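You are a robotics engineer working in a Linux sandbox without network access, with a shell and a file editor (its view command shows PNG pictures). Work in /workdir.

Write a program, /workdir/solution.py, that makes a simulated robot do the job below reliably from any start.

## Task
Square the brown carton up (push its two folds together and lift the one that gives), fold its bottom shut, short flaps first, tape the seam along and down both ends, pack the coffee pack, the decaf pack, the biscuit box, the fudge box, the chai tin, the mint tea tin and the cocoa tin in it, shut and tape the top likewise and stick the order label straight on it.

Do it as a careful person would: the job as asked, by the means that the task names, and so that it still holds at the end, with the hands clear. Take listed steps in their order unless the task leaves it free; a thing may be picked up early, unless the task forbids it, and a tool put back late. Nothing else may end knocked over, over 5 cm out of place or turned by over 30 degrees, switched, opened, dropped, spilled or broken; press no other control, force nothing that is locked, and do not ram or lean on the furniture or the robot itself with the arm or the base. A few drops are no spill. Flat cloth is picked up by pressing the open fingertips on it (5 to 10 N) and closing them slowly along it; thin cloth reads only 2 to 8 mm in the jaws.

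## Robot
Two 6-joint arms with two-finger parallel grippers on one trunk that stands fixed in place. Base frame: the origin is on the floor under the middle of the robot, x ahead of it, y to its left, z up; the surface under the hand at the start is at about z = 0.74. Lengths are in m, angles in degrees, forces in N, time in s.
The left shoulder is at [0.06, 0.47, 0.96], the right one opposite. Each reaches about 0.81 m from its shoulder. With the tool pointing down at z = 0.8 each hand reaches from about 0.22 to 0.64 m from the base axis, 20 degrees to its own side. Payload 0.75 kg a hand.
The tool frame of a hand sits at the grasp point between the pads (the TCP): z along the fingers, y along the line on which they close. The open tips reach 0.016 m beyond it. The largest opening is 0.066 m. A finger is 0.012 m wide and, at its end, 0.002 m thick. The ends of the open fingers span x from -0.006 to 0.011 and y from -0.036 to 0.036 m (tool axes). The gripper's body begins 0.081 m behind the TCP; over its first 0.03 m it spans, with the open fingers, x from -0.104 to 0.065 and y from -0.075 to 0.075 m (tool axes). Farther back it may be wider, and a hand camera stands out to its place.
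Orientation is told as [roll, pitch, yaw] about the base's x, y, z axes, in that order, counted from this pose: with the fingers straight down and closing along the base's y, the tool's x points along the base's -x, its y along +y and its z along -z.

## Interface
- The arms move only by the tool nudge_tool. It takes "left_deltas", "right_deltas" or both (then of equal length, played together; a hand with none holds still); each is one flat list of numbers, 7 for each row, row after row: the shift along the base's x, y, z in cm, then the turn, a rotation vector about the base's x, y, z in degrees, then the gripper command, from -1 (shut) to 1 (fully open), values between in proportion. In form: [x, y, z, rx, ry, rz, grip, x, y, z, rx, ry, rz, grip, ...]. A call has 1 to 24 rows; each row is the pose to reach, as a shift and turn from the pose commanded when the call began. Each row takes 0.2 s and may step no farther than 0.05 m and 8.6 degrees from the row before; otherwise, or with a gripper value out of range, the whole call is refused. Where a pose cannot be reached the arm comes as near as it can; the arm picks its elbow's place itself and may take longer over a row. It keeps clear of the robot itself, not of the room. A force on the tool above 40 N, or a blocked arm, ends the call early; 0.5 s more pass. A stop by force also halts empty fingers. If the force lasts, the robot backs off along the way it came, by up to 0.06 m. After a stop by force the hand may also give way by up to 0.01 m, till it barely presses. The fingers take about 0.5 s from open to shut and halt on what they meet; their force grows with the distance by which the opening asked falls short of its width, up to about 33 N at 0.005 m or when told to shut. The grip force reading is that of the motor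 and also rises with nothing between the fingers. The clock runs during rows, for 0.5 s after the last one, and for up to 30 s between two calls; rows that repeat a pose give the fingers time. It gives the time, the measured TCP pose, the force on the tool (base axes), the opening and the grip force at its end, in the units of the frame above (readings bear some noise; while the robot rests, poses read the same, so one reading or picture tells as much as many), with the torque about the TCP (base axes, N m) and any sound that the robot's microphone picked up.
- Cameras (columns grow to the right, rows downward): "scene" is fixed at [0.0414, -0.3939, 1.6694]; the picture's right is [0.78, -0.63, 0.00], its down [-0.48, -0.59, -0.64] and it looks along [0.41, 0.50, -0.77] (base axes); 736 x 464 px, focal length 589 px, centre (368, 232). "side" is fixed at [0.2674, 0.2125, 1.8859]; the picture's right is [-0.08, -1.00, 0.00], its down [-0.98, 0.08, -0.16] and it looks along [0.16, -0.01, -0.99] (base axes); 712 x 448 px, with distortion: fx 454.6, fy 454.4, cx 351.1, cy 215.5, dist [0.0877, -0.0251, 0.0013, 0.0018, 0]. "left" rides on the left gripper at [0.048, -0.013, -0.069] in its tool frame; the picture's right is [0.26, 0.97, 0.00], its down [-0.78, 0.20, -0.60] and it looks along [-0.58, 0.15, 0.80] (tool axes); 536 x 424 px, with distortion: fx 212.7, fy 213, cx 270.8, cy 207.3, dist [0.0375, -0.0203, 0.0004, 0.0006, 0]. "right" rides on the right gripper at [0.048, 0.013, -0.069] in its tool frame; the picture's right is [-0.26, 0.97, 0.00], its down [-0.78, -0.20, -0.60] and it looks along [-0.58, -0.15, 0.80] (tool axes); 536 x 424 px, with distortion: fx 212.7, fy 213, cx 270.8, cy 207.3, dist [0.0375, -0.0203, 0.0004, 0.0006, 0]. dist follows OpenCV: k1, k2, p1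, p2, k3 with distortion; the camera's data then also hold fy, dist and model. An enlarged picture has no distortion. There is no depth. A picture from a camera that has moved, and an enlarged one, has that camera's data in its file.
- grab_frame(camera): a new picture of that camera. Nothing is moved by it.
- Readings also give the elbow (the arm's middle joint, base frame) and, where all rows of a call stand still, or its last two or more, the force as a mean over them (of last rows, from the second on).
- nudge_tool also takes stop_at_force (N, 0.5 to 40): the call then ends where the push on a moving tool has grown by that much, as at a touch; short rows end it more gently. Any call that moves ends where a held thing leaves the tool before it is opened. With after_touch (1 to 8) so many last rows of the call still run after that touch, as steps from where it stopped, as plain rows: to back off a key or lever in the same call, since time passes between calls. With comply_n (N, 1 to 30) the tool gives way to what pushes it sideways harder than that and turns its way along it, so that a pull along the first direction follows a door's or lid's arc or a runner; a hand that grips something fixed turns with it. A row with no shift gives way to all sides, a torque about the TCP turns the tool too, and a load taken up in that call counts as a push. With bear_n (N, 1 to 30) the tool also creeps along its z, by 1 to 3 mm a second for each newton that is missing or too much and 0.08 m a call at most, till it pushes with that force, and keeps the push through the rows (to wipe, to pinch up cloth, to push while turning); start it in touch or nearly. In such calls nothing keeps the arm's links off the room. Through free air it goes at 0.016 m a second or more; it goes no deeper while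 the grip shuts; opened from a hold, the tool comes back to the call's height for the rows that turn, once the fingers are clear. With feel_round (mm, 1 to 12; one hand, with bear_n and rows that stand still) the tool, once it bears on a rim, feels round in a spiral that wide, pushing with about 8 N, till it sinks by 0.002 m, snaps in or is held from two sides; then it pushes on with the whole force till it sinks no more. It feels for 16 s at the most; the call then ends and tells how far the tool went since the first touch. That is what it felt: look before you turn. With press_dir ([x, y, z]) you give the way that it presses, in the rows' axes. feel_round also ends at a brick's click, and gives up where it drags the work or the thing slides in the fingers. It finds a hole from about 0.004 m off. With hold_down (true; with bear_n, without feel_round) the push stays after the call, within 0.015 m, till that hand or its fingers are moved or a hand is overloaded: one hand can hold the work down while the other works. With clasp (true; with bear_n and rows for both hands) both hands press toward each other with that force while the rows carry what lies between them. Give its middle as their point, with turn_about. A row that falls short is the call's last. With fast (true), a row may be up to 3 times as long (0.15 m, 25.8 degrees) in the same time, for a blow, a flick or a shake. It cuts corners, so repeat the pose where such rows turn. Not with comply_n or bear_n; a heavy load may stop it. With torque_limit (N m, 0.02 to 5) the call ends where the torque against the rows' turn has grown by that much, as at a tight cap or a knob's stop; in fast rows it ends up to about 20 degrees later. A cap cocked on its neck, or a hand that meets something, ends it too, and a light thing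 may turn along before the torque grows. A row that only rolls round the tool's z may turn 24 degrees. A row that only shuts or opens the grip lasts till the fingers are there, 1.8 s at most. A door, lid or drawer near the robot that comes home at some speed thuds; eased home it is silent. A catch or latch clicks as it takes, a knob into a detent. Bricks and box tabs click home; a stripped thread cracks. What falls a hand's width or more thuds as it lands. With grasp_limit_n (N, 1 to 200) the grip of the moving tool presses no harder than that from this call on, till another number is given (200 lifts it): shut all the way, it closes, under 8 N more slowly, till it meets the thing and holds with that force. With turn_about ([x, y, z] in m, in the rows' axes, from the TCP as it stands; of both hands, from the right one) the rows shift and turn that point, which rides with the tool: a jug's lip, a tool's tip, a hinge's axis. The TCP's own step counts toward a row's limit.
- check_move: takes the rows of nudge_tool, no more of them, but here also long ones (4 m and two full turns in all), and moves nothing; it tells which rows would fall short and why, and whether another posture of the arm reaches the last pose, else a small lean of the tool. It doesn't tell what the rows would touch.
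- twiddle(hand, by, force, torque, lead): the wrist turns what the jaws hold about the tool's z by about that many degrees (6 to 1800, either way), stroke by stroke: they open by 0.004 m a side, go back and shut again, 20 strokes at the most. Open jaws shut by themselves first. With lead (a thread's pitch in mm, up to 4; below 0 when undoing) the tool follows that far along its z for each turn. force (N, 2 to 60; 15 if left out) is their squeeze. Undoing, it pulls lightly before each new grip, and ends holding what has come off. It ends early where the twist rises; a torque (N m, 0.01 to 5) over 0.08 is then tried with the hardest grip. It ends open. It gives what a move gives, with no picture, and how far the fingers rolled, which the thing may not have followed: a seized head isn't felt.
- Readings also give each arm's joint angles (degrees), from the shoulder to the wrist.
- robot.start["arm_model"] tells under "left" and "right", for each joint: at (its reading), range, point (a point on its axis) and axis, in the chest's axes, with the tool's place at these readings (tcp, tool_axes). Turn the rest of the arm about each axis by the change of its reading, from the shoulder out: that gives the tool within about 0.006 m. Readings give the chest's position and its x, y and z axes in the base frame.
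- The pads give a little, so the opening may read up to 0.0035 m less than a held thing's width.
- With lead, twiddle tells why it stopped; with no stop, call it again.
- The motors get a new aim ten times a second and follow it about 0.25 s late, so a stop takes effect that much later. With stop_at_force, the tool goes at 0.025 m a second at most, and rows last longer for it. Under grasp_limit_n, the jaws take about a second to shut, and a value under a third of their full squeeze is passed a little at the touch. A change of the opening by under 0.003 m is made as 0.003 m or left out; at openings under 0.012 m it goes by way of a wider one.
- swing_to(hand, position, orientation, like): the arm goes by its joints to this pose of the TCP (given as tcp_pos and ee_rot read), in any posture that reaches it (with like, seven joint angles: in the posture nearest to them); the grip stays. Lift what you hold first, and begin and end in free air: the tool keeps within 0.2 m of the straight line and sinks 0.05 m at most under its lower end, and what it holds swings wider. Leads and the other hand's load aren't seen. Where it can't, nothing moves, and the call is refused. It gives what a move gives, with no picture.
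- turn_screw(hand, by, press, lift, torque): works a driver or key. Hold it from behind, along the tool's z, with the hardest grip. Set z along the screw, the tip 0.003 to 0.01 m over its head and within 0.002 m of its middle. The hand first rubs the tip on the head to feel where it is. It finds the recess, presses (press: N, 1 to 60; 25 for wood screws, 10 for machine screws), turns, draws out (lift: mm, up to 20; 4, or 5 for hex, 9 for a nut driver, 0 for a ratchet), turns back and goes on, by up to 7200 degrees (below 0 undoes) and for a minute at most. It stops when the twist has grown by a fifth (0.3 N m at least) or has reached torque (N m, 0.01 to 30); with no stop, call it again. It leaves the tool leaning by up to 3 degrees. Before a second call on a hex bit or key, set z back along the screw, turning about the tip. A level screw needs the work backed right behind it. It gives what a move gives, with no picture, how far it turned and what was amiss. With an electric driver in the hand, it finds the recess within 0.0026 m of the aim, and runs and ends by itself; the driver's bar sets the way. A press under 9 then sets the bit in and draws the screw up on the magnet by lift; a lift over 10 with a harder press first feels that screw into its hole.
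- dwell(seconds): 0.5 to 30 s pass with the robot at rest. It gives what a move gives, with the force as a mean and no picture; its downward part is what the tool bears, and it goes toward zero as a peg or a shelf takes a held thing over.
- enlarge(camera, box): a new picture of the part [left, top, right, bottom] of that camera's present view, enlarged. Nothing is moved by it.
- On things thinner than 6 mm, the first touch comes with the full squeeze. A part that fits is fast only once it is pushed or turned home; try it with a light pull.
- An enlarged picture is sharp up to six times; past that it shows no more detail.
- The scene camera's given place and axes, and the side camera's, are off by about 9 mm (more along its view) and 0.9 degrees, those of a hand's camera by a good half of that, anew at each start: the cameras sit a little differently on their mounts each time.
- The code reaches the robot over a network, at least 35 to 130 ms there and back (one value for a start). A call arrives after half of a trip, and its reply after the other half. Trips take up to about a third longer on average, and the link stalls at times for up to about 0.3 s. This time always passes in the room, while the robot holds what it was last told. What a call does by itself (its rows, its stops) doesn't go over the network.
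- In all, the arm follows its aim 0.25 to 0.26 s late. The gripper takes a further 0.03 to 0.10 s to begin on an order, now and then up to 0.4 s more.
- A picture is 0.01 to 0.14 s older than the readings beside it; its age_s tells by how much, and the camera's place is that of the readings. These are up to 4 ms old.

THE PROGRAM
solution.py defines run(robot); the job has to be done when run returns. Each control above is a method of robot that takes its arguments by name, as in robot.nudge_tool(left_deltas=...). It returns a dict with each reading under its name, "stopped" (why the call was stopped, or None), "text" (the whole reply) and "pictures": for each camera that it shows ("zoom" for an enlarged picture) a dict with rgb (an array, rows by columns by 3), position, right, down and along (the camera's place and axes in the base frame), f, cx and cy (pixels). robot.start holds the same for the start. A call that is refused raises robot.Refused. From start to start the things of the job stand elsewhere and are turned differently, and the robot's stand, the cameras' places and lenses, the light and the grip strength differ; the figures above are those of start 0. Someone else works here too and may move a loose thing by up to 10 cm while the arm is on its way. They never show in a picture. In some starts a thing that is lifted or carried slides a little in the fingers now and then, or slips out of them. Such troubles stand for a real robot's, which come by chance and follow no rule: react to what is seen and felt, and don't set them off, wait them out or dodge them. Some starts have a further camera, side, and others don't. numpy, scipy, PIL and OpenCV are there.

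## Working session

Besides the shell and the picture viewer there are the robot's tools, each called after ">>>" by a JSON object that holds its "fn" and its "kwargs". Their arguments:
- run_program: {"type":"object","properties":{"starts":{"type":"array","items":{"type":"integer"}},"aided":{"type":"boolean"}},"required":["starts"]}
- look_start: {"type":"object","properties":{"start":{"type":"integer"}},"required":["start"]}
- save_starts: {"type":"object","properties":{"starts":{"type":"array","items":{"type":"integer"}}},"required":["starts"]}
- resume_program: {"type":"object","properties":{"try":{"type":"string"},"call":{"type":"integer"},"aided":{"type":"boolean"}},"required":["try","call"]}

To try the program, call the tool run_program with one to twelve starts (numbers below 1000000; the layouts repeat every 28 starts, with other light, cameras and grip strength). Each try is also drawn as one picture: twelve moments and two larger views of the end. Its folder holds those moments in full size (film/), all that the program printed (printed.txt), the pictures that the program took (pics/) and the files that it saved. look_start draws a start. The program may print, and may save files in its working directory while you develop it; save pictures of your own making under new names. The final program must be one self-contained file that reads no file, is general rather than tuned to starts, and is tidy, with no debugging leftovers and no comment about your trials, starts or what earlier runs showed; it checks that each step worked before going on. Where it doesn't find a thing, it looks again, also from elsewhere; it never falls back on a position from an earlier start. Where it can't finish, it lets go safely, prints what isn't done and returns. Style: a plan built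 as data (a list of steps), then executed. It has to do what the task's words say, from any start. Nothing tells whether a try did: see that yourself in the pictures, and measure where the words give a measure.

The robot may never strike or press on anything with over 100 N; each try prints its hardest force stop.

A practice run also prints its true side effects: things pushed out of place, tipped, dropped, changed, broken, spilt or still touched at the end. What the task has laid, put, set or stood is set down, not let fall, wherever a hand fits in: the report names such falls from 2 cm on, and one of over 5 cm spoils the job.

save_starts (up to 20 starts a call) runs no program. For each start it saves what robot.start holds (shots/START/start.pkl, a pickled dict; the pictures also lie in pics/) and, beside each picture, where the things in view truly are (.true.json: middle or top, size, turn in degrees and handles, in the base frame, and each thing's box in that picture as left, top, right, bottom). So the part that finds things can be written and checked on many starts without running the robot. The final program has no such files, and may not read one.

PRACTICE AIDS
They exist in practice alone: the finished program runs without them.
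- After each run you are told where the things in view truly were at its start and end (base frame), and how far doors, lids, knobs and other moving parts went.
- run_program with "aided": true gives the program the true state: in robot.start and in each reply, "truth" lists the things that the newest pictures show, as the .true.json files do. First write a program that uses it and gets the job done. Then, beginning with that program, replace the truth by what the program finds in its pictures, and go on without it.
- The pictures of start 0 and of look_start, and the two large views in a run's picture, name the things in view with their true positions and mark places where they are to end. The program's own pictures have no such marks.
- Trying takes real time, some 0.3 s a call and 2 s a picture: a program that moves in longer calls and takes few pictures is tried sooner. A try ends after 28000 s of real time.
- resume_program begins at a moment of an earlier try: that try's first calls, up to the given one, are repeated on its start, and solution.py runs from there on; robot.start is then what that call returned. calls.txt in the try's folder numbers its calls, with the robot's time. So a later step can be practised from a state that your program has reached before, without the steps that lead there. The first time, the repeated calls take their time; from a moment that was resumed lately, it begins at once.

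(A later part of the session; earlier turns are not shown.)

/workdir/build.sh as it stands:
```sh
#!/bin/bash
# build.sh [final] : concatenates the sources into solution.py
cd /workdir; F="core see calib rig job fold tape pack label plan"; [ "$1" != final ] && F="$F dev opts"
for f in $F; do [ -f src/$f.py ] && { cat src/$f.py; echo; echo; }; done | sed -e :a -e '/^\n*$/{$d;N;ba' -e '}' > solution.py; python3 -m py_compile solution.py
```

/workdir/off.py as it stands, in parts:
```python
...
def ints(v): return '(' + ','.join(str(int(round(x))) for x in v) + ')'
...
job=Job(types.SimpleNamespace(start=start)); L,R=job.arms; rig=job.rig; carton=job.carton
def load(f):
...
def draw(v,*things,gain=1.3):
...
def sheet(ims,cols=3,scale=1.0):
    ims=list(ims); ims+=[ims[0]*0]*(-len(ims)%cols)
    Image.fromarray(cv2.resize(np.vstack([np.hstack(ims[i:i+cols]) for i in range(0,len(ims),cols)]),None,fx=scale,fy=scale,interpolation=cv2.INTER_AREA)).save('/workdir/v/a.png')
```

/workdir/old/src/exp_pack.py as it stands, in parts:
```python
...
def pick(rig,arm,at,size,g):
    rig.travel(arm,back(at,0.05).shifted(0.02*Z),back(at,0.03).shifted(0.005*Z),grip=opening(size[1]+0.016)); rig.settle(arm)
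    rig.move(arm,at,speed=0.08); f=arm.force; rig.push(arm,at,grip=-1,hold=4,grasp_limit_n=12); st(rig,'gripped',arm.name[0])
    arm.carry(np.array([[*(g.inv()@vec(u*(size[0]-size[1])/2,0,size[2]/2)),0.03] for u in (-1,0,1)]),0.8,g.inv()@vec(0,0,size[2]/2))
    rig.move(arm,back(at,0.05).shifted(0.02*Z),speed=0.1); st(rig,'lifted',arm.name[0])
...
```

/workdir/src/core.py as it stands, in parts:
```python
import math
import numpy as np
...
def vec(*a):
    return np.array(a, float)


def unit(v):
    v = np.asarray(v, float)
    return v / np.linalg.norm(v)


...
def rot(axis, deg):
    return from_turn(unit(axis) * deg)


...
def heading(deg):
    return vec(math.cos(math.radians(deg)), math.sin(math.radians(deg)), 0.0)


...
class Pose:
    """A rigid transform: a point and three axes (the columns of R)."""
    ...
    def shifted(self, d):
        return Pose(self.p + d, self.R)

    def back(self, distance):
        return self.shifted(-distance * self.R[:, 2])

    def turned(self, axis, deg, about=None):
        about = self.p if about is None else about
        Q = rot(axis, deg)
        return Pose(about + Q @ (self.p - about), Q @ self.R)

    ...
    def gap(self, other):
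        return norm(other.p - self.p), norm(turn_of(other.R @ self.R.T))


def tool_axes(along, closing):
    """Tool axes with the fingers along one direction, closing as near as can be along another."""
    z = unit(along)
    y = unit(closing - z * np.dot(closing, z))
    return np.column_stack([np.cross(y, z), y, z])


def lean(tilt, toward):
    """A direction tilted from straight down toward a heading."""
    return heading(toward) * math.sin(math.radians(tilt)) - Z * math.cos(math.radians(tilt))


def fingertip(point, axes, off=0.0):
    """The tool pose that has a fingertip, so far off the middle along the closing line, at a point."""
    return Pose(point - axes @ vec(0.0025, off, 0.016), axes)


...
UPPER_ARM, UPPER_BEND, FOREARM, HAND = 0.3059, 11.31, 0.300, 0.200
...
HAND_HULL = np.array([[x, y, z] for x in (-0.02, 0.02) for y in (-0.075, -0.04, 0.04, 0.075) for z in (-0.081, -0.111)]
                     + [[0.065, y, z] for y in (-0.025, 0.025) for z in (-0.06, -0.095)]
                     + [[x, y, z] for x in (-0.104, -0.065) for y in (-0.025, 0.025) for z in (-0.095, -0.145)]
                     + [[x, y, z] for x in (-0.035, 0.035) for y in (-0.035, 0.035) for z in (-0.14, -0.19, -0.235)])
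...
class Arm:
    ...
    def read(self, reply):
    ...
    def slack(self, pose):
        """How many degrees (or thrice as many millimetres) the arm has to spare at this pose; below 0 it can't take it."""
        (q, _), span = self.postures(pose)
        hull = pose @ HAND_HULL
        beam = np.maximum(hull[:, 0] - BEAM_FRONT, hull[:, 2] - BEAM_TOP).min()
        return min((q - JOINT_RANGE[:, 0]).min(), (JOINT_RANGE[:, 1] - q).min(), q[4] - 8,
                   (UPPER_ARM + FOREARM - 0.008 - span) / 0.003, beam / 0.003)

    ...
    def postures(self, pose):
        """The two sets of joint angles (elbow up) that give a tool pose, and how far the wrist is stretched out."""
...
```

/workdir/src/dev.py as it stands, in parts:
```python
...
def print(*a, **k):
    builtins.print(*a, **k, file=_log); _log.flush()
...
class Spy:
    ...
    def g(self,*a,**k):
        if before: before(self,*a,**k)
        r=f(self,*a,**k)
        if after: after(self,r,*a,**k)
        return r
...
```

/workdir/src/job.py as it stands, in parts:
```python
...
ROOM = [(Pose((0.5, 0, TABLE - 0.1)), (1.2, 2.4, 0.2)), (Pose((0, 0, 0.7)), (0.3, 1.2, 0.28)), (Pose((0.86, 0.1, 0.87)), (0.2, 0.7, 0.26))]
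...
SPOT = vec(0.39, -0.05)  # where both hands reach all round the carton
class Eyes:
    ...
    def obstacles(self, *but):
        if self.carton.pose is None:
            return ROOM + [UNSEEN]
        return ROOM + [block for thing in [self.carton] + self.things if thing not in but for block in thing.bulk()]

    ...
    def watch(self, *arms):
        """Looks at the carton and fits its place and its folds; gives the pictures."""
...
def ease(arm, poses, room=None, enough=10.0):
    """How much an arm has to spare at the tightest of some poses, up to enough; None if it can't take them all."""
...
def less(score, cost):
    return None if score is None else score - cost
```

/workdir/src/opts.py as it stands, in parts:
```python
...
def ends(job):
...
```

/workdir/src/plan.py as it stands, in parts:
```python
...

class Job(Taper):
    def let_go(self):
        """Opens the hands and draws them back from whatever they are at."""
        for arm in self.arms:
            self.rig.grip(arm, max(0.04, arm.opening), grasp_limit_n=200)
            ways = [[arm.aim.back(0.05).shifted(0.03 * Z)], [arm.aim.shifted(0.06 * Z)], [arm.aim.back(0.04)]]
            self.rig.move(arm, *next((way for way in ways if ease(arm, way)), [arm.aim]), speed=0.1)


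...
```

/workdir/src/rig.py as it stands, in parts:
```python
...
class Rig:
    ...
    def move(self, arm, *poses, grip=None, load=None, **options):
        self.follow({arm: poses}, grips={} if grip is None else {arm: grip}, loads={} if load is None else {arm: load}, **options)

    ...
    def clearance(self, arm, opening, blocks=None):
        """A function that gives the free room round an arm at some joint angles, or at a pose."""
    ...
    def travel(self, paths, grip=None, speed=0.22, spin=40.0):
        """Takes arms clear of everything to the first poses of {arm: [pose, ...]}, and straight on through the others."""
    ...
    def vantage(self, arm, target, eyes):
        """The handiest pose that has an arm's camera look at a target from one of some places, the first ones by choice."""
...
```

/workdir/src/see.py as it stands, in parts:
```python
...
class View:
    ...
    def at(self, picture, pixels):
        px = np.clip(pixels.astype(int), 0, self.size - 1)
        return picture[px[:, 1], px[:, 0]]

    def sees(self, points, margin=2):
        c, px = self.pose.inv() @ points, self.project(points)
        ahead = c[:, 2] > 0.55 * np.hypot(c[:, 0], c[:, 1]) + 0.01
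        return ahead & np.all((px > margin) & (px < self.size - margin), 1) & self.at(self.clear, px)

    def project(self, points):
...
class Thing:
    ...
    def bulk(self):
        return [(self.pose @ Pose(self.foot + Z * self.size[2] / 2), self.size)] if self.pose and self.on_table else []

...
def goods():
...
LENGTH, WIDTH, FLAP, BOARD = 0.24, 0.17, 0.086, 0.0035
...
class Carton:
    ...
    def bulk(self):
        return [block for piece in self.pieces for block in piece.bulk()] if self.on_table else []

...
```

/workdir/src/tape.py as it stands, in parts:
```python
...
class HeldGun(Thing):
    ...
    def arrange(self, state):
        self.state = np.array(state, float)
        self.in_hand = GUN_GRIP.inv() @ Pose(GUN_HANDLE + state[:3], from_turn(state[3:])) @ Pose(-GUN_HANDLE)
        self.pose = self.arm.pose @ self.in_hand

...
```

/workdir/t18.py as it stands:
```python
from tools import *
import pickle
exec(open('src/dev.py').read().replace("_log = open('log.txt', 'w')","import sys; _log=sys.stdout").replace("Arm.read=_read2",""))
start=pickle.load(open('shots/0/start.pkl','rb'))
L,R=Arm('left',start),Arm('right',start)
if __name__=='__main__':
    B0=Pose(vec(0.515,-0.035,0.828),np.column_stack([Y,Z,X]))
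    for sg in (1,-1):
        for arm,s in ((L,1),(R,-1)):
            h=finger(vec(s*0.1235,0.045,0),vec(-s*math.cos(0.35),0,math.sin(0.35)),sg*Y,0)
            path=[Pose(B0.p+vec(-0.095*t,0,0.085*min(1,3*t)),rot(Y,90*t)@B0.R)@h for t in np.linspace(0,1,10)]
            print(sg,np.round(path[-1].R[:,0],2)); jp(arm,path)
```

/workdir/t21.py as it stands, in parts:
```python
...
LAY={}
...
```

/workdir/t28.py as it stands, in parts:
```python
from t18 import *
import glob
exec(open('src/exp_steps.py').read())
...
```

View /workdir/v/a.png

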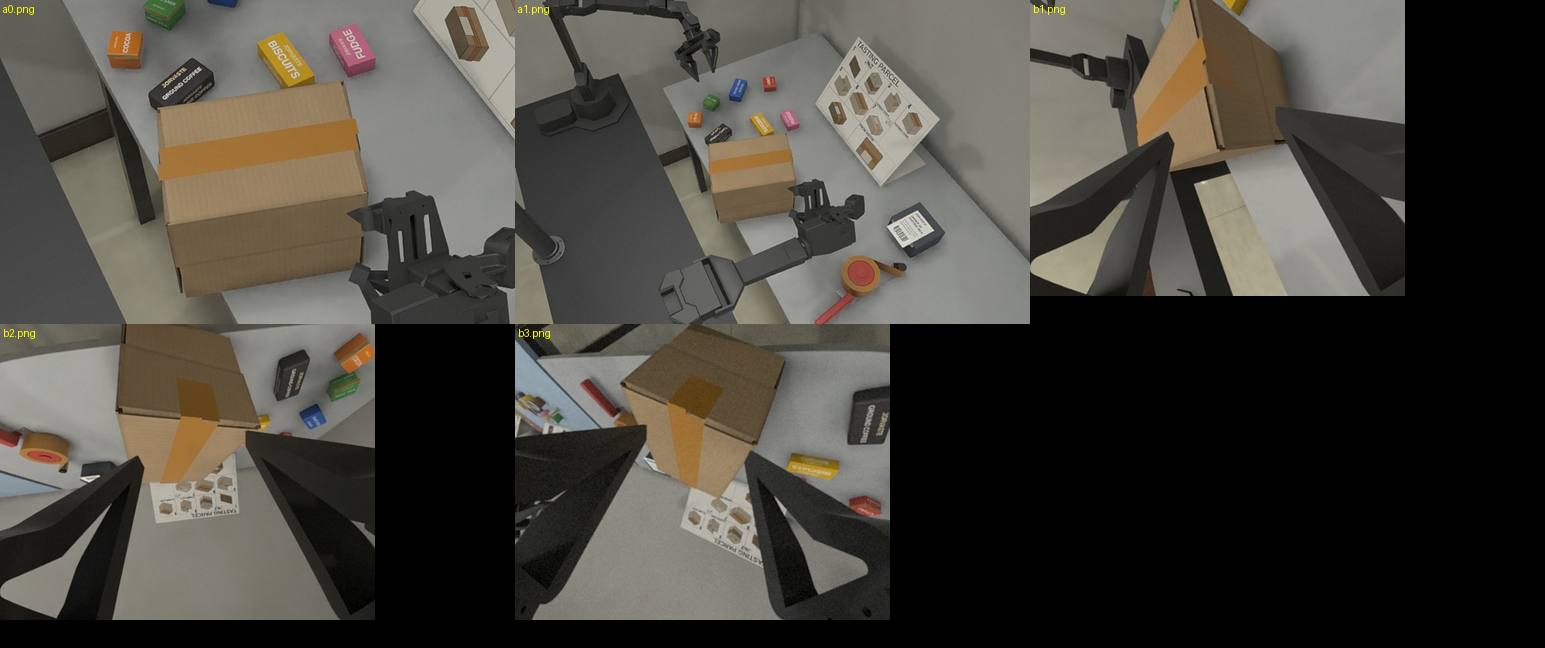

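```bash
cd /workdir; cat > u3.py <<'EOF'
from off import *
ims=[]
for f in sorted(glob.glob('runs/116*/v*ends.pkl')+glob.glob('runs/116*/v*watch.pkl')):
    V,d=load(f); T=carton.top
    for v in V:
        im=draw(v,gain=1.4)
        for name,P,n in (('top',[[x,0,0.002] for x in np.linspace(-0.11,0.11,8)],Z),('far',[[0.1235,0,-z] for z in (0.012,0.022,0.032,0.042,0.052,0.062)],X),('near',[[-0.1235,0,-z] for z in (0.012,0.022,0.032,0.042,0.052,0.062)],-X)):
            P=np.array(P); c=unit(v.pose.p-T@P.mean(0))@T.R@n
            if c>0.15:
                S=[v.at(v.hsv[...,1],v.project(T@(P+y*Y))) for y in (0,-0.045,0.045)]; print(name,'%.2f'%c,*[ints(100*s) for s in S],ints(v.sees(T@P)))
                for x in v.project(T@P): cv2.circle(im,tuple(np.int32(x)),2,(0,255,0),-1)
        ims.append(im)
sheet(ims,3,0.8)
EOF
python3 u3.py
```

```text
Traceback (most recent call last):
  File "/workdir/u3.py", line 10, in <module>
    S=[v.at(v.hsv[...,1],v.project(T@(P+y*Y))) for y in (0,-0.045,0.045)]; print(name,'%.2f'%c,*[ints(100*s) for s in S],ints(v.sees(T@P)))
                                                                                                                         ~~~~^^^^^^^^^^^^^
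  File "/workdir/off.py", line 5, in ints
    def ints(v): return '(' + ','.join(str(int(round(x))) for x in v) + ')'
                              ~~~~~~~~^^^^^^^^^^^^^^^^^^^^^^^^^^^^^^^
  File "/workdir/off.py", line 5, in <genexpr>
    def ints(v): return '(' + ','.join(str(int(round(x))) for x in v) + ')'
                                               ~~~~~^^^
TypeError: type numpy.bool doesn't define __round__ method
```

View /workdir/v/a.png

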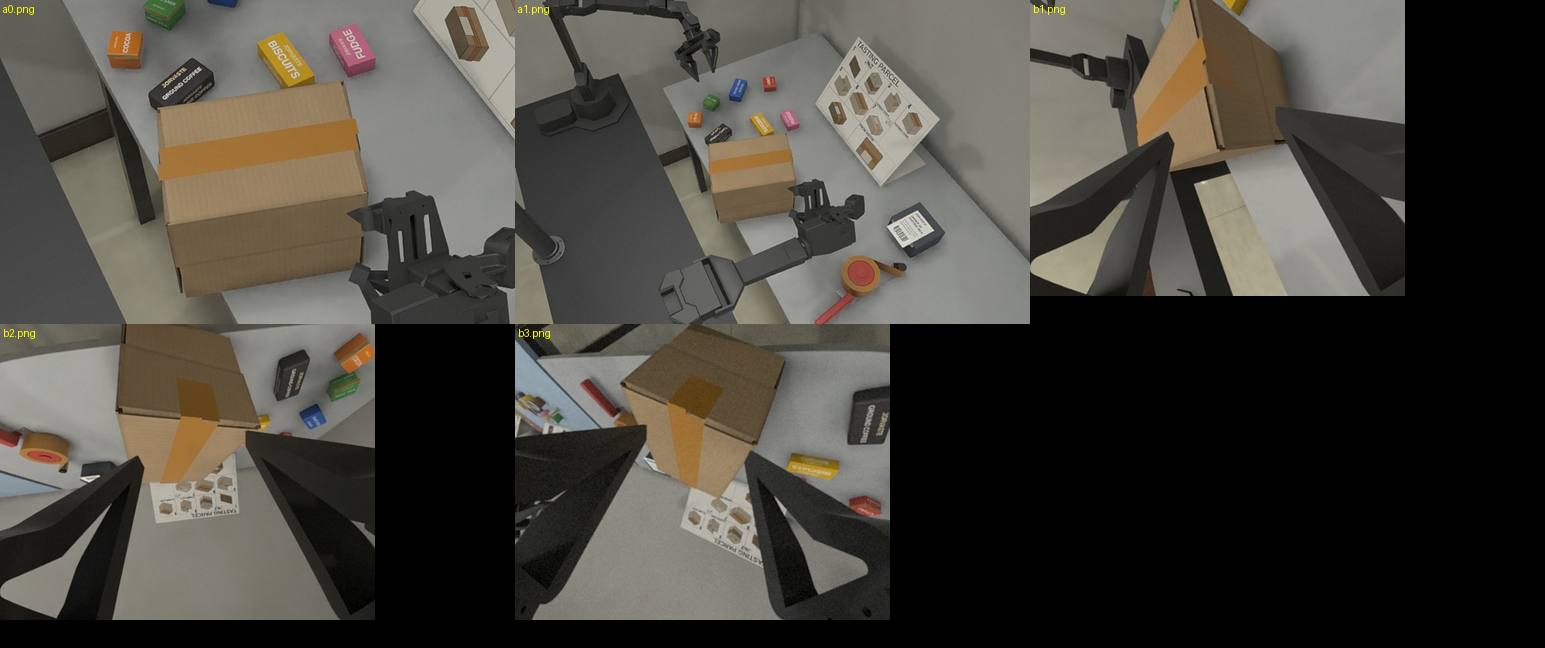

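```bash
cd /workdir; sed -i 's/int(round(x))/int(round(float(x)))/' off.py src/dev.py; python3 u3.py
```

```text
top 0.58 (63,66,69,70,67,65,70,74) (41,43,43,43,40,41,42,39) (40,42,41,42,42,42,44,38) (1,1,1,1,1,1,1,1)
top 0.57 (74,75,75,76,76,76,77,77) (42,42,42,42,42,42,42,41) (39,41,41,42,42,42,42,40) (1,1,1,1,1,1,1,1)
top 0.35 (57,65,67,67,67,68,71,73) (15,20,22,20,21,41,41,42) (28,40,40,41,41,41,41,42) (1,1,1,1,1,1,1,1)
far 0.50 (61,62,61,52,47,48) (47,48,47,46,47,45) (47,47,48,47,46,47) (1,1,1,1,1,1)
top 0.39 (75,74,73,72,70,69,68,58) (41,43,42,42,42,41,41,18) (41,42,42,41,41,41,42,35) (1,1,1,1,1,1,1,1)
near 0.62 (82,82,79,77,78,53) (45,46,47,47,48,48) (46,48,47,47,48,47) (1,1,1,1,1,1)
top 0.40 (76,75,74,71,71,70,69,55) (43,42,42,42,41,41,41,28) (41,41,41,42,42,40,42,19) (1,1,1,1,1,1,1,1)
near 0.62 (82,86,86,86,83,74) (46,51,50,46,49,45) (46,48,48,50,45,49) (1,1,1,1,1,1)
```

View /workdir/v/a.png

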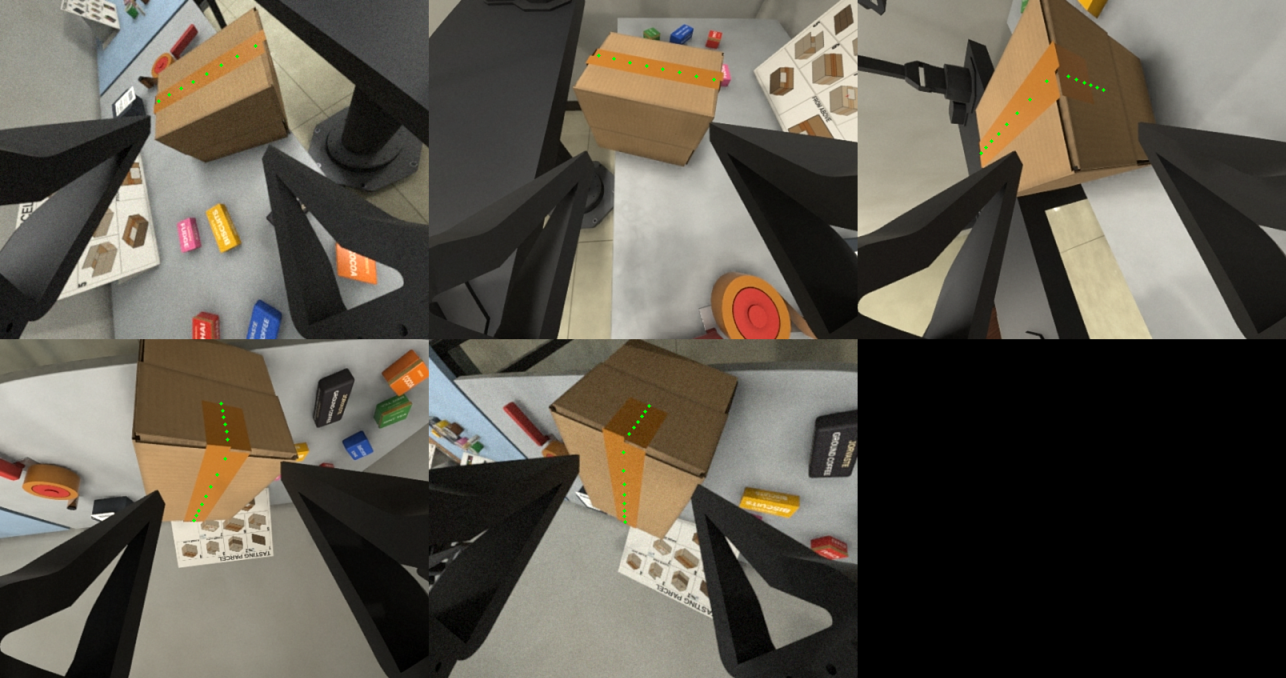

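```bash
cd /workdir; cat old/src/exp_pack.py | head -95; cat t21.py | head -40; sed -n 1,60p t25.py
```

```text
FLOOR,RIM=-0.0965,0.086
SLOTS={"coffee pack":(-0.055,0.058),"decaf pack":(0.055,0.058),"biscuit box":(-0.045,-0.058),"fudge box":(0.06,-0.058),"chai tin":(0.06,-0.003),"mint tea tin":(0,-0.003),"cocoa tin":(-0.06,-0.003)}
def grasps(size,loose=False):
    """(cost, tool pose in the item's frame)"""
    spare=(size[0]-size[1])/2
    for yaw in range(0,360,180 if spare else 90):
        for u in ((0,-0.8*spare,0.8*spare) if spare else (0,)):
            for tilt in (0,-12,12,-24,24,-35,35,-45,45):
                for skew,side in (((0,0),(14,0),(-14,0),(14,12),(-14,12),(14,-12),(-14,-12),(0,12),(0,-12)) if loose else ((0,0),)):
                    g=finger(vec(u,0,0.012),lean(tilt,0),Y,0)
                    g=g.turned(X,side,vec(u,0,0.016)).turned(Z,skew,vec(u,0,0))
                    yield abs(u)/0.02+(tilt/30)**2+abs(skew)/5+abs(side)/4,Pose(R=rot(Z,yaw))@g
def hand_fit(T,pose):
    p=(T.inv()@pose)@HAND_HULL; p=p[p[:,2]<RIM+0.012]
    return (vec(0.12,0.085)-np.abs(p[:,:2])).min(initial=0.1)
def way_in(arm,T,slot,size,g):
    """poses from above the box down to the slot, and the least room"""
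    best=None; s=np.sign(round(slot[1]*30))
    for yaw in range(0,360,180):
        gg=Pose(R=rot(Z,yaw))@g
        if abs(gg.R[1,1])<0.9: gg=Pose(R=rot(Z,90))@gg
        for tilt in ((20,24,28) if s else (0,)):
            for dx in (0,-0.008,0.008):
                S=Pose(vec(slot[0]+dx,slot[1],FLOOR+0.003)).turned(X,s*tilt,vec(0,slot[1]-s*size[1]/2,FLOOR+0.003))
                low=T@S@gg; mid=low.shifted(0.1*Z)
                room=hand_fit(T,low); slack=min(arm.slack(low),arm.slack(mid))
                score=min(room,0.012)/0.003+min(slack,6)/2-abs(dx)/0.02-tilt/30
                if room>0.005 and slack>1 and (best is None or score>best[0]):
                    radial=unit((mid.p-arm.shoulder)*vec(1,1,0))
                    for t in (0,10,20,30):
                        top=mid.shifted(0.115*Z).turned(np.cross(radial,Z),t)
                        if arm.slack(top)>1: best=(score,[top,mid,low],room,slack); break
    return best
def plan_pack(rig,T,name,P,size,arms):
    options=[]
    for arm in arms:
        room=rig.clearance(arm,size[1]+0.012)
        for cost,g in grasps(size):
            at=P@g; slack=min(arm.slack(at),arm.slack(back(at,0.05).shifted(0.02*Z)))
            if slack<1: continue
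            free=room(arm.postures(at)[0][0])
            if free<0.001: continue
            w=way_in(arm,T,SLOTS[name],size,g)
            if w: options.append((w[0]-cost+min(free,0.006)/0.002+min(slack,6)/2,arm,g,w,free,slack))
    return max(options,key=lambda o:o[0],default=None)
def plan_fetch(rig,P,size,arms):
    options=[]
    for arm in arms:
        room=rig.clearance(arm,0.066)
        for cost,g in sorted(grasps(size,True),key=lambda c:c[0]):
            at=P@g
            if min(arm.slack(at),arm.slack(back(at,0.05).shifted(0.02*Z)))>0.5 and room(arm.postures(at)[0][0])>0.001: options.append((cost,arm,g)); break
    return min(options,key=lambda o:o[0],default=None)
def move_box(rig,B,E,lift=0.02,load=0):
    T=topframe(B,hd(E)); path=[T.toward(E,t).shifted(lift*Z) for t in np.linspace(0,1,4)]
    opts=[(a,Pose(R=rot(Z,q))@Pose(vec(u,0.08675 if q%180==0 else 0.12175,0.066),tool_axes(lean(t,0),Y*g))) for a in rig.arms for q in (0,90,180,270) for g in (1,-1) for t in (0,-20,20) for u in (0,)]
    R,g=max(opts,key=lambda o: min(10,*[o[0].slack(P@o[1]) for P in path+[T.shifted(0.06*Z),E.shifted(0.06*Z)]])+5*o[1].R[2,2]**2-40*abs(o[1].p[0]))
    print('move box',R.name,g.p,g.R[:,2])
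    rig.travel(R,(T@g).shifted(0.06*Z),(T@g).shifted(0.045*Z),grip=0.3); rig.settle(R)
    rig.move(R,T@g,speed=0.08); rig.push(R,R.aim,grip=-1,hold=3,grasp_limit_n=200); st(rig,'pinched',R.name[0])
    rig.push(R,*[P@g for P in path+[E]],speed=0.1,spin=40); st(rig,'turned',R.name[0])
    rig.push(R,R.aim,grip=0.3,hold=2); rig.move(R,R.aim.shifted(0.06*Z)); B=boxframe(rig,R.name); rig.box=(B.shifted(0.043*Z),(0.25,0.18,0.19)); park(rig,R)
    return B
def park(rig,a): rig.travel(a,Pose(vec(0.3,a.side*0.38-0.08,1.0),DOWN))
def item(rig,name):
    t=truth(rig).get(name) or ITEMS[name]; ITEMS[name]=t
    return Pose(vec(*t['centre'][:2],TABLE),rot(Z,t['yaw'])),t['size']
ITEMS={}
def opening(w): return float(np.clip(w/0.033-1,-1,1))
def pick(rig,arm,at,size,g):
    rig.travel(arm,back(at,0.05).shifted(0.02*Z),back(at,0.03).shifted(0.005*Z),grip=opening(size[1]+0.016)); rig.settle(arm)
    rig.move(arm,at,speed=0.08); f=arm.force; rig.push(arm,at,grip=-1,hold=4,grasp_limit_n=12); st(rig,'gripped',arm.name[0])
    arm.carry(np.array([[*(g.inv()@vec(u*(size[0]-size[1])/2,0,size[2]/2)),0.03] for u in (-1,0,1)]),0.8,g.inv()@vec(0,0,size[2]/2))
    rig.move(arm,back(at,0.05).shifted(0.02*Z),speed=0.1); st(rig,'lifted',arm.name[0])
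def pack(rig,name,T):
    P,size=item(rig,name); rig.known.pop(name,None)
    o=plan_pack(rig,T,name,P,size,rig.arms)
    if not o: print(name,'NO PLAN'); return
    _,arm,g,(_,way,room,slack),free,_=o; print(name,arm.name,'g',ints(1000*g.p),ints(100*g.R[:,2]),'room %.0f free %.0f slack %.0f'%(1000*room,1000*free,slack))
    pick(rig,arm,P@g,size,g)
    rig.travel(arm,way[0]); rig.move(arm,way[1].shifted(0.015*Z),speed=0.12); rig.settle(arm); st(rig,'mid',arm.name[0])
    rig.push(arm,way[2],speed=0.08); st(rig,'low',arm.name[0]); snap(rig,'side','a%d'%list(SLOTS).index(name),[230,90,430,230]) if False else None
    rig.push(arm,way[2],grip=opening(size[1]+0.008),hold=2); arm.carry()
    rig.push(arm,way[1],way[0],speed=0.12)
    B=boxframe(rig,arm.name); t=truth(rig).get(name); Image.fromarray(rig.shot['pictures'][arm.name]['rgb']).save('a%d.png'%list(SLOTS).index(name))
    if t: print('     at',ints(1000*(topframe(B,hd(T)).inv()@vec(*t['centre']))),'yaw %d tilt %d'%(wrap(t['yaw']-hd(T),90),t['tilt']))
    return topframe(B,hd(T))
def known(rig,names):
    t=json.load(open('/workdir/shots/4/pics/000_scene.true.json')); t=t['things'] if isinstance(t,dict) else t
    for k in SLOTS:
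        rig.known.pop(k,None)
        if k in names: ITEMS[k]=next(x for x in t if x['name']==k); rig.known[k]=(Pose(ITEMS[k]['centre'],rot(Z,ITEMS[k]['yaw'])),ITEMS[k]['size'])
def fetch(rig,name,to):
    P,size=item(rig,name); rig.known.pop(name,None); f=plan_fetch(rig,P,size,rig.arms); print('fetch',name,f and (f[0],f[1].name))
    cost,arm,g=f; pick(rig,arm,P@g,size,g)
from t18 import *
import json
LAY={}
for s in range(14):
    try: T=json.load(open(glob.glob('shots/%d/pics/*side*.true.json'%s)[0] if glob.glob('shots/%d/pics/*side*.true.json'%s) else glob.glob('shots/%d/pics/*scene*.true.json'%s)[0]))
    except Exception as e: print(s,e); continue
    D={}
    for f in glob.glob('shots/%d/pics/*.true.json'%s):
        T=json.load(open(f)); T=T['things'] if isinstance(T,dict) and 'things' in T else T
        D.update({t['name']:t for t in T})
    LAY[s]=D
if __name__=='__main__':
    for s,D in LAY.items():
        print(s,*[(k[:5],D[k]['centre'][:2],D[k]['yaw']) for k in D if k in('brown carton','order label') or 'gun' in k])
from t21 import *
S=330
def px(p): return (int((0.65-p[1])*S), int((0.85-p[0])*S))
tiles=[]
col={'coffee':(0,0,0),'decaf':(255,80,0),'biscuit':(0,200,230),'fudge':(180,100,255),'chai':(0,0,220),'mint':(0,180,0),'cocoa':(0,120,255),'order':(150,150,150),'red':(0,0,160)}
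def rect(im,c,yaw,size,color,th=-1):
    P=Pose(vec(c[0],c[1],0),rot(Z,yaw)); cv2.fillPoly(im,[np.array([px(P@vec(a*size[0]/2,b*size[1]/2,0)) for a,b in((1,1),(1,-1),(-1,-1),(-1,1))])],color) if th<0 else cv2.polylines(im,[np.array([px(P@vec(a*size[0]/2,b*size[1]/2,0)) for a,b in((1,1),(1,-1),(-1,-1),(-1,1))])],True,color,1)
for s,D in LAY.items():
    im=np.full((int(0.72*S),int(1.32*S),3),255,np.uint8)
    for x in np.arange(0.2,0.85,0.1): cv2.line(im,px((x,0.65)),px((x,-0.7)),(230,230,230))
    for y in np.arange(-0.6,0.65,0.1): cv2.line(im,px((0.1,y)),px((0.85,y)),(230,230,230) if abs(y)>0.01 else (180,180,180))
    for sy in (0.47,-0.47): cv2.circle(im,px((0.06,sy)),int(0.595*S),(200,200,255))
    c=D['brown carton']; F=Pose(c['centre'],rot(Z,c['yaw']+90)); rect(im,F@vec(0,-0.085,0),c['yaw']+90,(0.274,0.41),(170,200,220))
    for k,t in D.items():
        if k.split()[0] in col: rect(im,t['centre'],t['yaw'],t['size'],col[k.split()[0]])
    rect(im,(0.38,-0.06),-25,(0.247,0.177),(0,0,0),1)
    cv2.putText(im,str(s),(5,20),0,0.6,(0,0,0)); cv2.rectangle(im,(0,0),im.shape[1::-1],(0,0,0)); tiles.append(im)
tiles+= [tiles[0]*0+255]*2
cv2.imwrite('v/a.png',np.vstack([np.hstack(tiles[i:i+4]) for i in range(0,16,4)]))
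print(LAY[0].keys()); print(LAY[0]['coffee pack'])
```

```bash
cd /workdir; python3 t25.py; python3 - <<'EOF'
import sys; sys.argv=['x']
exec(open('/workdir/t21.py').read().split("if __name__")[0].replace('from t18 import *','import glob'))
import pickle; pickle.dump(LAY,open('/workdir/lay.pkl','wb')); print({s:len(D) for s,D in LAY.items()})
EOF
```

```text
{0: 16, 1: 16, 2: 16, 3: 16, 4: 16, 5: 16, 6: 16, 7: 16, 8: 16, 9: 16, 10: 16, 11: 16, 12: 16, 13: 16}Traceback (most recent call last):
  File "/workdir/t25.py", line 1, in <module>
    from t21 import *
  File "/workdir/t21.py", line 1, in <module>
    from t18 import *
  File "/workdir/t18.py", line 3, in <module>
    exec(open('src/dev.py').read().replace("_log = open('log.txt', 'w')","import sys; _log=sys.stdout").replace("Arm.read=_read2",""))
    ~~~~^^^^^^^^^^^^^^^^^^^^^^^^^^^^^^^^^^^^^^^^^^^^^^^^^^^^^^^^^^^^^^^^^^^^^^^^^^^^^^^^^^^^^^^^^^^^^^^^^^^^^^^^^^^^^^^^^^^^^^^^^^^^^^
  File "<string>", line 87, in <module>
NameError: name 'Eyes' is not defined. Did you mean: 'bytes'?
```

View /workdir/v/a.png

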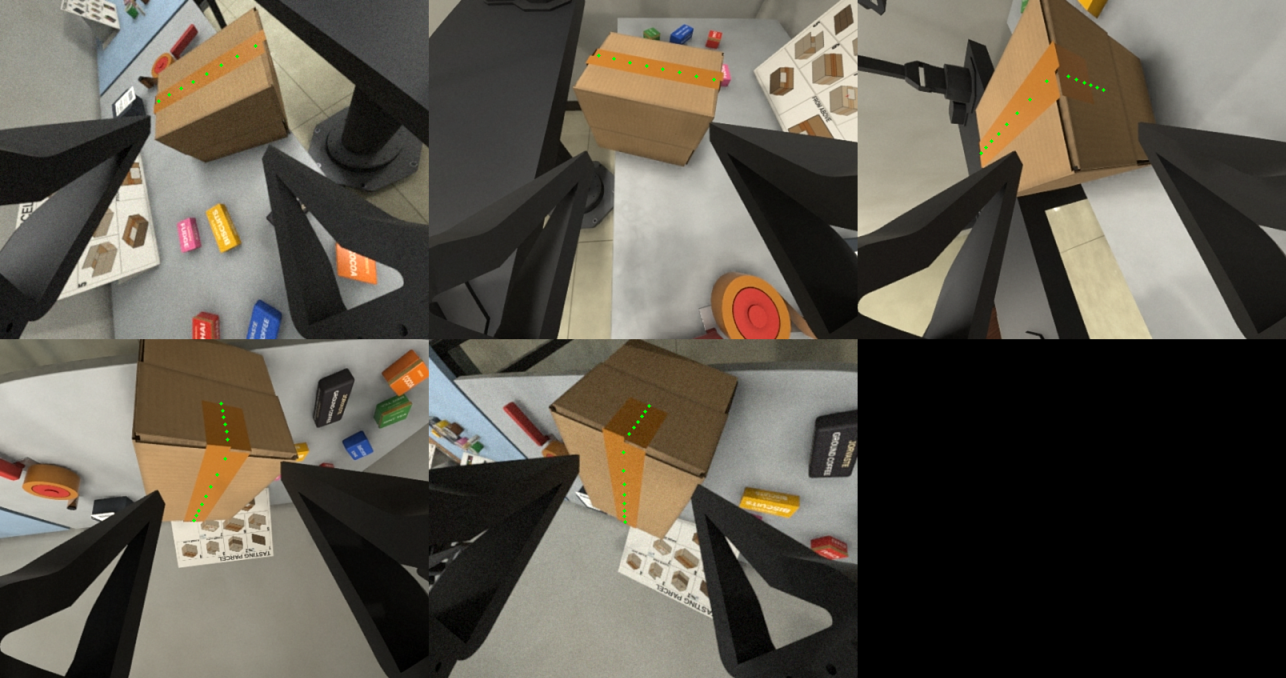

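```bash
cd /workdir; sed -i "1s/.*/from off import *; LAY=pickle.load(open('lay.pkl','rb'))/; s/rect(im,(0.38,-0.06),-25,(0.247,0.177),(0,0,0),1)/rect(im,(0.39,-0.05),-55,(0.247,0.177),(0,0,0),1); cv2.circle(im,px((0.39,-0.05)),int(0.158*S),(0,0,0))/" t25.py; python3 t25.py
```

```text
dict_keys(['brown carton', 'coffee pack', 'brown carton inside', 'decaf pack', 'biscuit box', 'fudge box', 'chai tin', 'mint tea tin', 'cocoa tin', 'order label', 'brown carton back bottom flap', 'brown carton front bottom flap', 'brown carton left bottom flap', 'brown carton back wall', 'brown carton left wall', 'brown carton right wall'])
{'name': 'coffee pack', 'centre': [0.34, 0.4, 0.757], 'size': [0.095, 0.048, 0.034], 'yaw': 113.0, 'tilt': 0, 'foot_top_z': [0.74, 0.774], 'box': [270, 74, 346, 124]}
```

View /workdir/v/a.png

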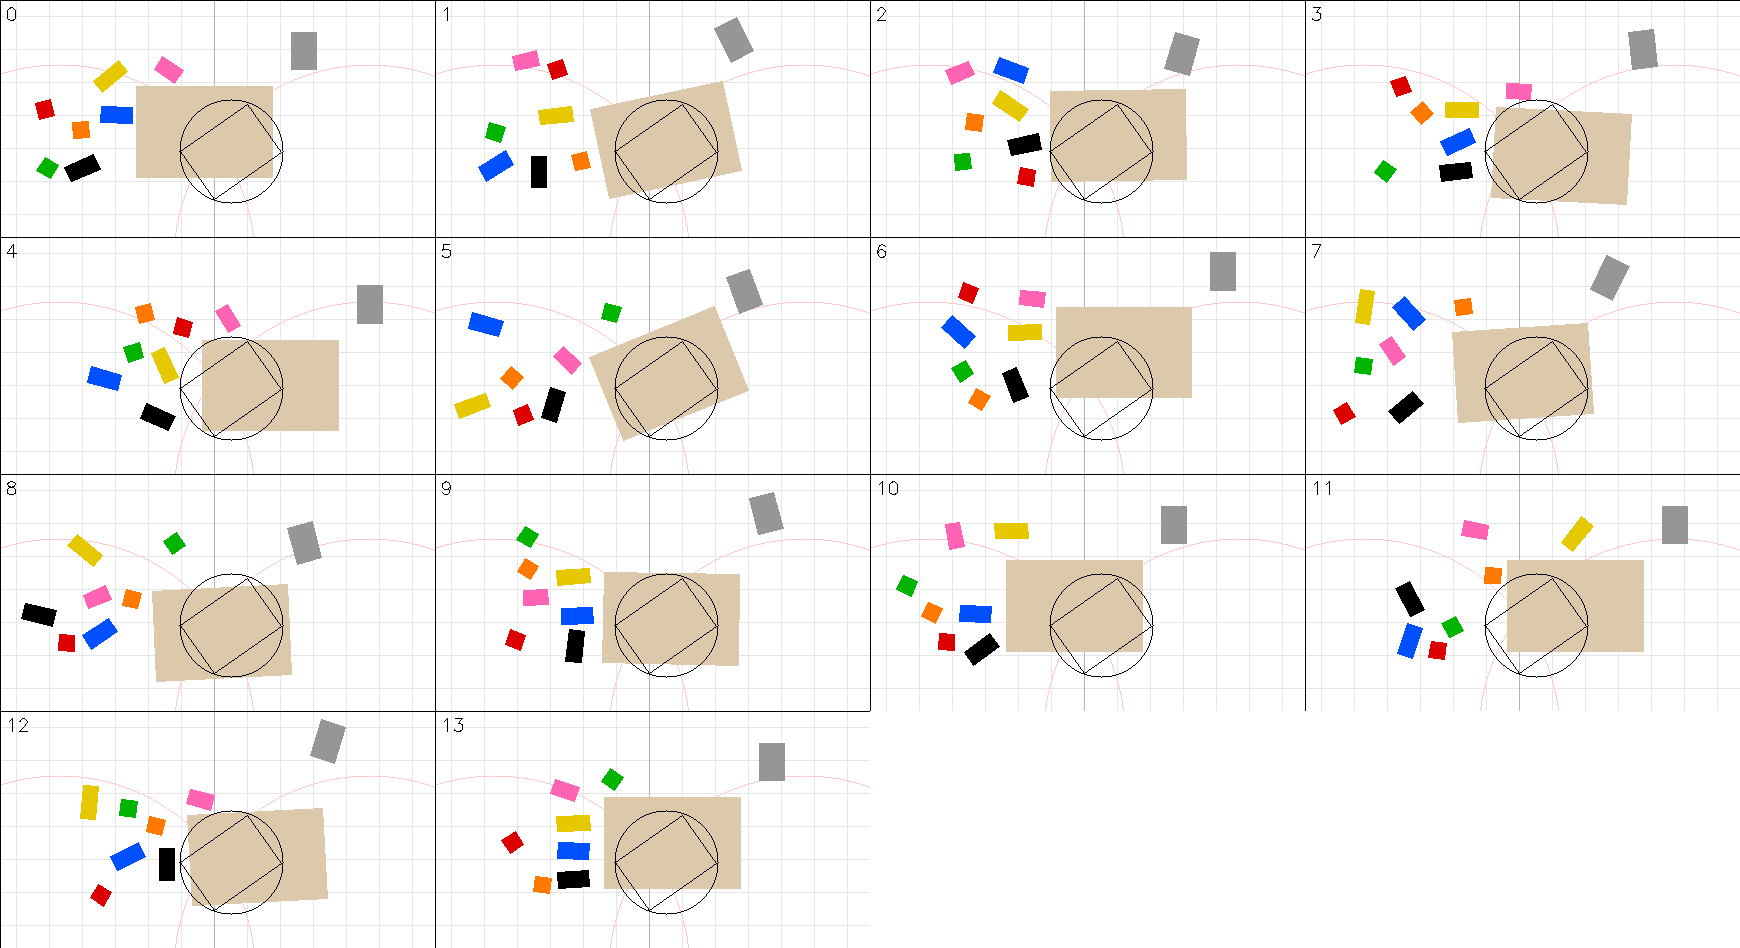

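```bash
cd /workdir; cat > src/pack.py <<'EOF'
# ---------------------------------------------------------------- the job: packing

PACKING_YAW, FLOOR, WORK_RADIUS = -55, -0.0965, 0.165
SLOTS = {"coffee pack": (-0.055, 0.058), "decaf pack": (0.055, 0.058), "biscuit box": (-0.045, -0.058), "fudge box": (0.06, -0.058),
         "chai tin": (0.06, -0.003), "mint tea tin": (0, -0.003), "cocoa tin": (-0.06, -0.003)}
SQUARELY = [(0, 0)]
ANYHOW = [(skew, side) for skew in (0, 14, -14, 24, -24) for side in (0, 12, -12, 22, -22)]


def grasps(item, twists):
    """Ways to take a good by its long sides: (cost, tool pose in its frame)."""
    spare = (item.size[0] - item.size[1]) / 2
    for along in {0.0, -0.8 * spare, 0.8 * spare}:
        for tilt in (0, -12, 12, -24, 24, -35, 35, -45, 45, -55, 55):
            for skew, side in twists:
                pose = fingertip(vec(along, 0, 0.012), tool_axes(lean(tilt, 0), Y))
                yield (abs(along) / 0.02 + (tilt / 30) ** 2 + abs(skew) / 4 + abs(side) / 3,
                       pose.turned(X, side, vec(along, 0, 0.014)).turned(Z, skew, along * X))


def way_down(pose):
    """The poses by which a hand comes to a good."""
    return [pose.back(0.06).shifted(0.04 * Z), pose.back(0.02).shifted(0.02 * Z), pose]


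def way_in(arm, top, item, grasp):
    """The best way of a good from above the carton into its slot, with its score; goods along a wall go in tilted."""
    (x, y), options = SLOTS[item.name], []
    row = round(y / 0.06)
    for yaw, tilt, dx in product((0, 180), (20, 24, 28) if row else (0,), (0, -0.008, 0.008)):
        slot = Pose((x + dx, y, FLOOR + 0.003), rot(Z, yaw)).turned(X, row * tilt, vec(0, y - row * item.size[1] / 2, FLOOR + 0.003))
        hull = slot @ grasp @ HAND_HULL
        fit = (vec(LENGTH, WIDTH) / 2 - np.abs(hull[hull[:, 2] < FLAP + 0.012, :2])).min()
        if fit > 0.005:
            low = top @ slot @ grasp
            above = [low.shifted(0.22 * Z).turned(np.cross(low.p - arm.shoulder, Z), turn) for turn in (0, 10, 20, 30)]
            way = [next((pose for pose in above if arm.slack(pose) > 5), above[-1]), low.shifted(0.11 * Z), low]
            options.append((less(ease(arm, way, enough=6), abs(dx) / 0.01 + tilt / 15 - min(fit, 0.012) / 0.0015), way))
    return max((option for option in options if option[0] is not None), key=lambda option: option[0], default=None)


class Packer(Taper):
    """Moves the goods."""

    def picks(self, item, twists, blocks):
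        """The grasps that are free for a good: (score, arm, grasp in the good's frame, the good's frame)."""
        for arm in self.arms:
            wide, narrow = (self.rig.clearance(arm, width, blocks) for width in (0.066, item.size[1] + 0.014))
            for (cost, grasp), yaw in product(grasps(item, twists), range(0, 360, item.period)):
                frame = item.pose @ Pose(R=rot(Z, yaw))
                way = way_down(frame @ grasp)
                if ease(arm, way[::-1]) and wide(way[0]) > 0.01:
                    score = ease(arm, way[:0:-1], narrow, 8)
                    if score:
                        yield score - 2 * cost, arm, grasp, frame

    def plan_packing(self, item, top, blocks):
        """The best (arm, grasp, the good's frame) that takes a good straight into the carton, if there is one."""
        best = (-np.inf, None)
        for score, arm, grasp, frame in sorted(self.picks(item, SQUARELY, blocks), key=lambda pick: -pick[0]):
            way = score + 14 > best[0] and way_in(arm, top, item, grasp)
            if way and score + way[0] > best[0]:
                best = (score + way[0], (arm, grasp, frame))
        return best[1]
EOF
sed -i 's/^import math$/import math\nfrom itertools import product/' src/core.py; sed -i 's/class Job(Taper)/class Job(Packer)/' src/plan.py
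cat > u5.py <<'EOF'
from off import *
LAY=pickle.load(open('lay.pkl','rb'))
def setup(s):
    D=LAY[s]
    for t in job.things:
        tr=next((v for k,v in D.items() if k.endswith(t.name)),None)
        if tr: t.arrange([*tr['centre'][:2],tr['yaw']+(90 if t is job.label else 0)])
    c=D['brown carton']; F=Pose(c['centre'],rot(Z,c['yaw']+90)); g=F@vec(0.01,-0.44,0); job.gun.arrange([g[0],g[1],10+c['yaw']+90])
    carton.lying=False; carton.arrange(np.r_[SPOT,-55,90,[90]*4,[0]*4]); return c
def park():
    for arm in job.arms:
        target=carton.pose.p+0.02*Z; P=rig.vantage(arm,target,[vec(target[0]-0.04,target[1]+0.3*arm.side,1.14)]); arm.joints=arm.postures(P)[0][0]; arm.pose=arm.aim=P
if __name__=='__main__':
  setup(0); park(); print(L.pose.p,R.pose.p)
  for s in range(14):
    setup(s); out=[]; t0=time.time(); done=[]
    for item in job.goods.values():
        bl=job.obstacles(item,*done); p=job.plan_packing(item,carton.top,bl); done.append(item)
        if p: out.append(p[0].name[0]); continue
        best=lambda b: max(job.picks(item,ANYHOW,b),key=lambda p:p[0],default=None)
        f=best(bl); g=f or best(ROOM+carton.bulk()); h=g or best(ROOM)
        out.append('%s%s:%s'%(item.name[:4],ints(1000*item.state[:2]),('F%s%.0f'%(f[1].name[0],f[0]) if f else 'blocked' if g else 'early%s%.0f'%(h[1].name[0],h[0]) if h else 'NONE')))
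    print(s,*out,'gap %.0f'%(1000*min(i.gap(SPOT) for i in job.goods.values())),'%.1fs'%(time.time()-t0))
EOF
python3 u5.py
```

```text
[0.387  0.2129 1.073 ] [ 0.3918 -0.3018  1.0838]
0 l l l fudg(638,139):Fl-19 l l l gap 269 1.0s
1 l l l l l l l gap 234 0.6s
2 l deca(637,222):Fl-3 l l l l l gap 180 1.1s
3 l l l fudg(572,2):Fl-8 l l l gap 159 1.0s
4 l l l fudg(603,-41):earlyr5 l l coco(618,211):Fl7 gap 164 2.5s
5 l l l l l l l gap 250 0.6s
6 l l l fudg(663,158):Fl-15 l l l gap 222 0.9s
7 l l l l l l coco(638,169):Fl5 gap 298 0.9s
8 l l l l l mint(640,121):Fl5 l gap 279 0.9s
9 l l l l l l l gap 221 0.6s
10 l l bisc(677,221):Fl-9 l l l l gap 315 1.0s
11 l l bisc(667,-175):Fr-14 fudg(679,134):NONE l l coco(542,80):Fl7 gap 166 2.2s
12 coff(385,144):Fl5 l l fudg(581,43):Fl-12 l l l gap 170 2.0s
13 l l l fudg(610,256):Fl-0 l mint(642,112):Fl5 l gap 234 1.7s
```

```bash
cd /workdir; tail -3 runs/116_start6/calls.txt; cat > src/opts.py <<'EOF'
STOP=None; MOST_FAILS=0; D["verbose"]=1
def experiment(job):
    rig,R=job.rig,job.right
    for z,tilt,speed in ((0.86,40,0.08),(0.86,40,0.2),(1.1,20,0.1)):
        def at(span):
            axes=tool_axes(lean(tilt,-20),heading(70)); dz=z-axes[2,2]*HAND-R.shoulder[2]
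            return Pose(R.shoulder+heading(-20)*math.sqrt(span**2-dz**2)+dz*Z+axes[:,2]*HAND,axes)
        rig.travel({R:[at(0.54)]})
        for span in (0.57,0.585,0.595,0.602):
            try:
                rig.move(R,at(span),speed=speed); a=ints(R.force),ints(1000*(R.pose.p-R.aim.p)); rig.move(R,at(span-0.006),speed=speed); b=ints(R.force); rig.move(R,at(0.54),speed=speed); print(z,speed,span,a,b,ints(R.force))
            except Failed as e: print(z,speed,span,'FAILED',e); rig.move(R,at(0.54),speed=0.03)
EOF
./build.sh
```

```text
159 298.3 s grab_frame
160 298.4 s enlarge
161 298.8 s grab_frame
```

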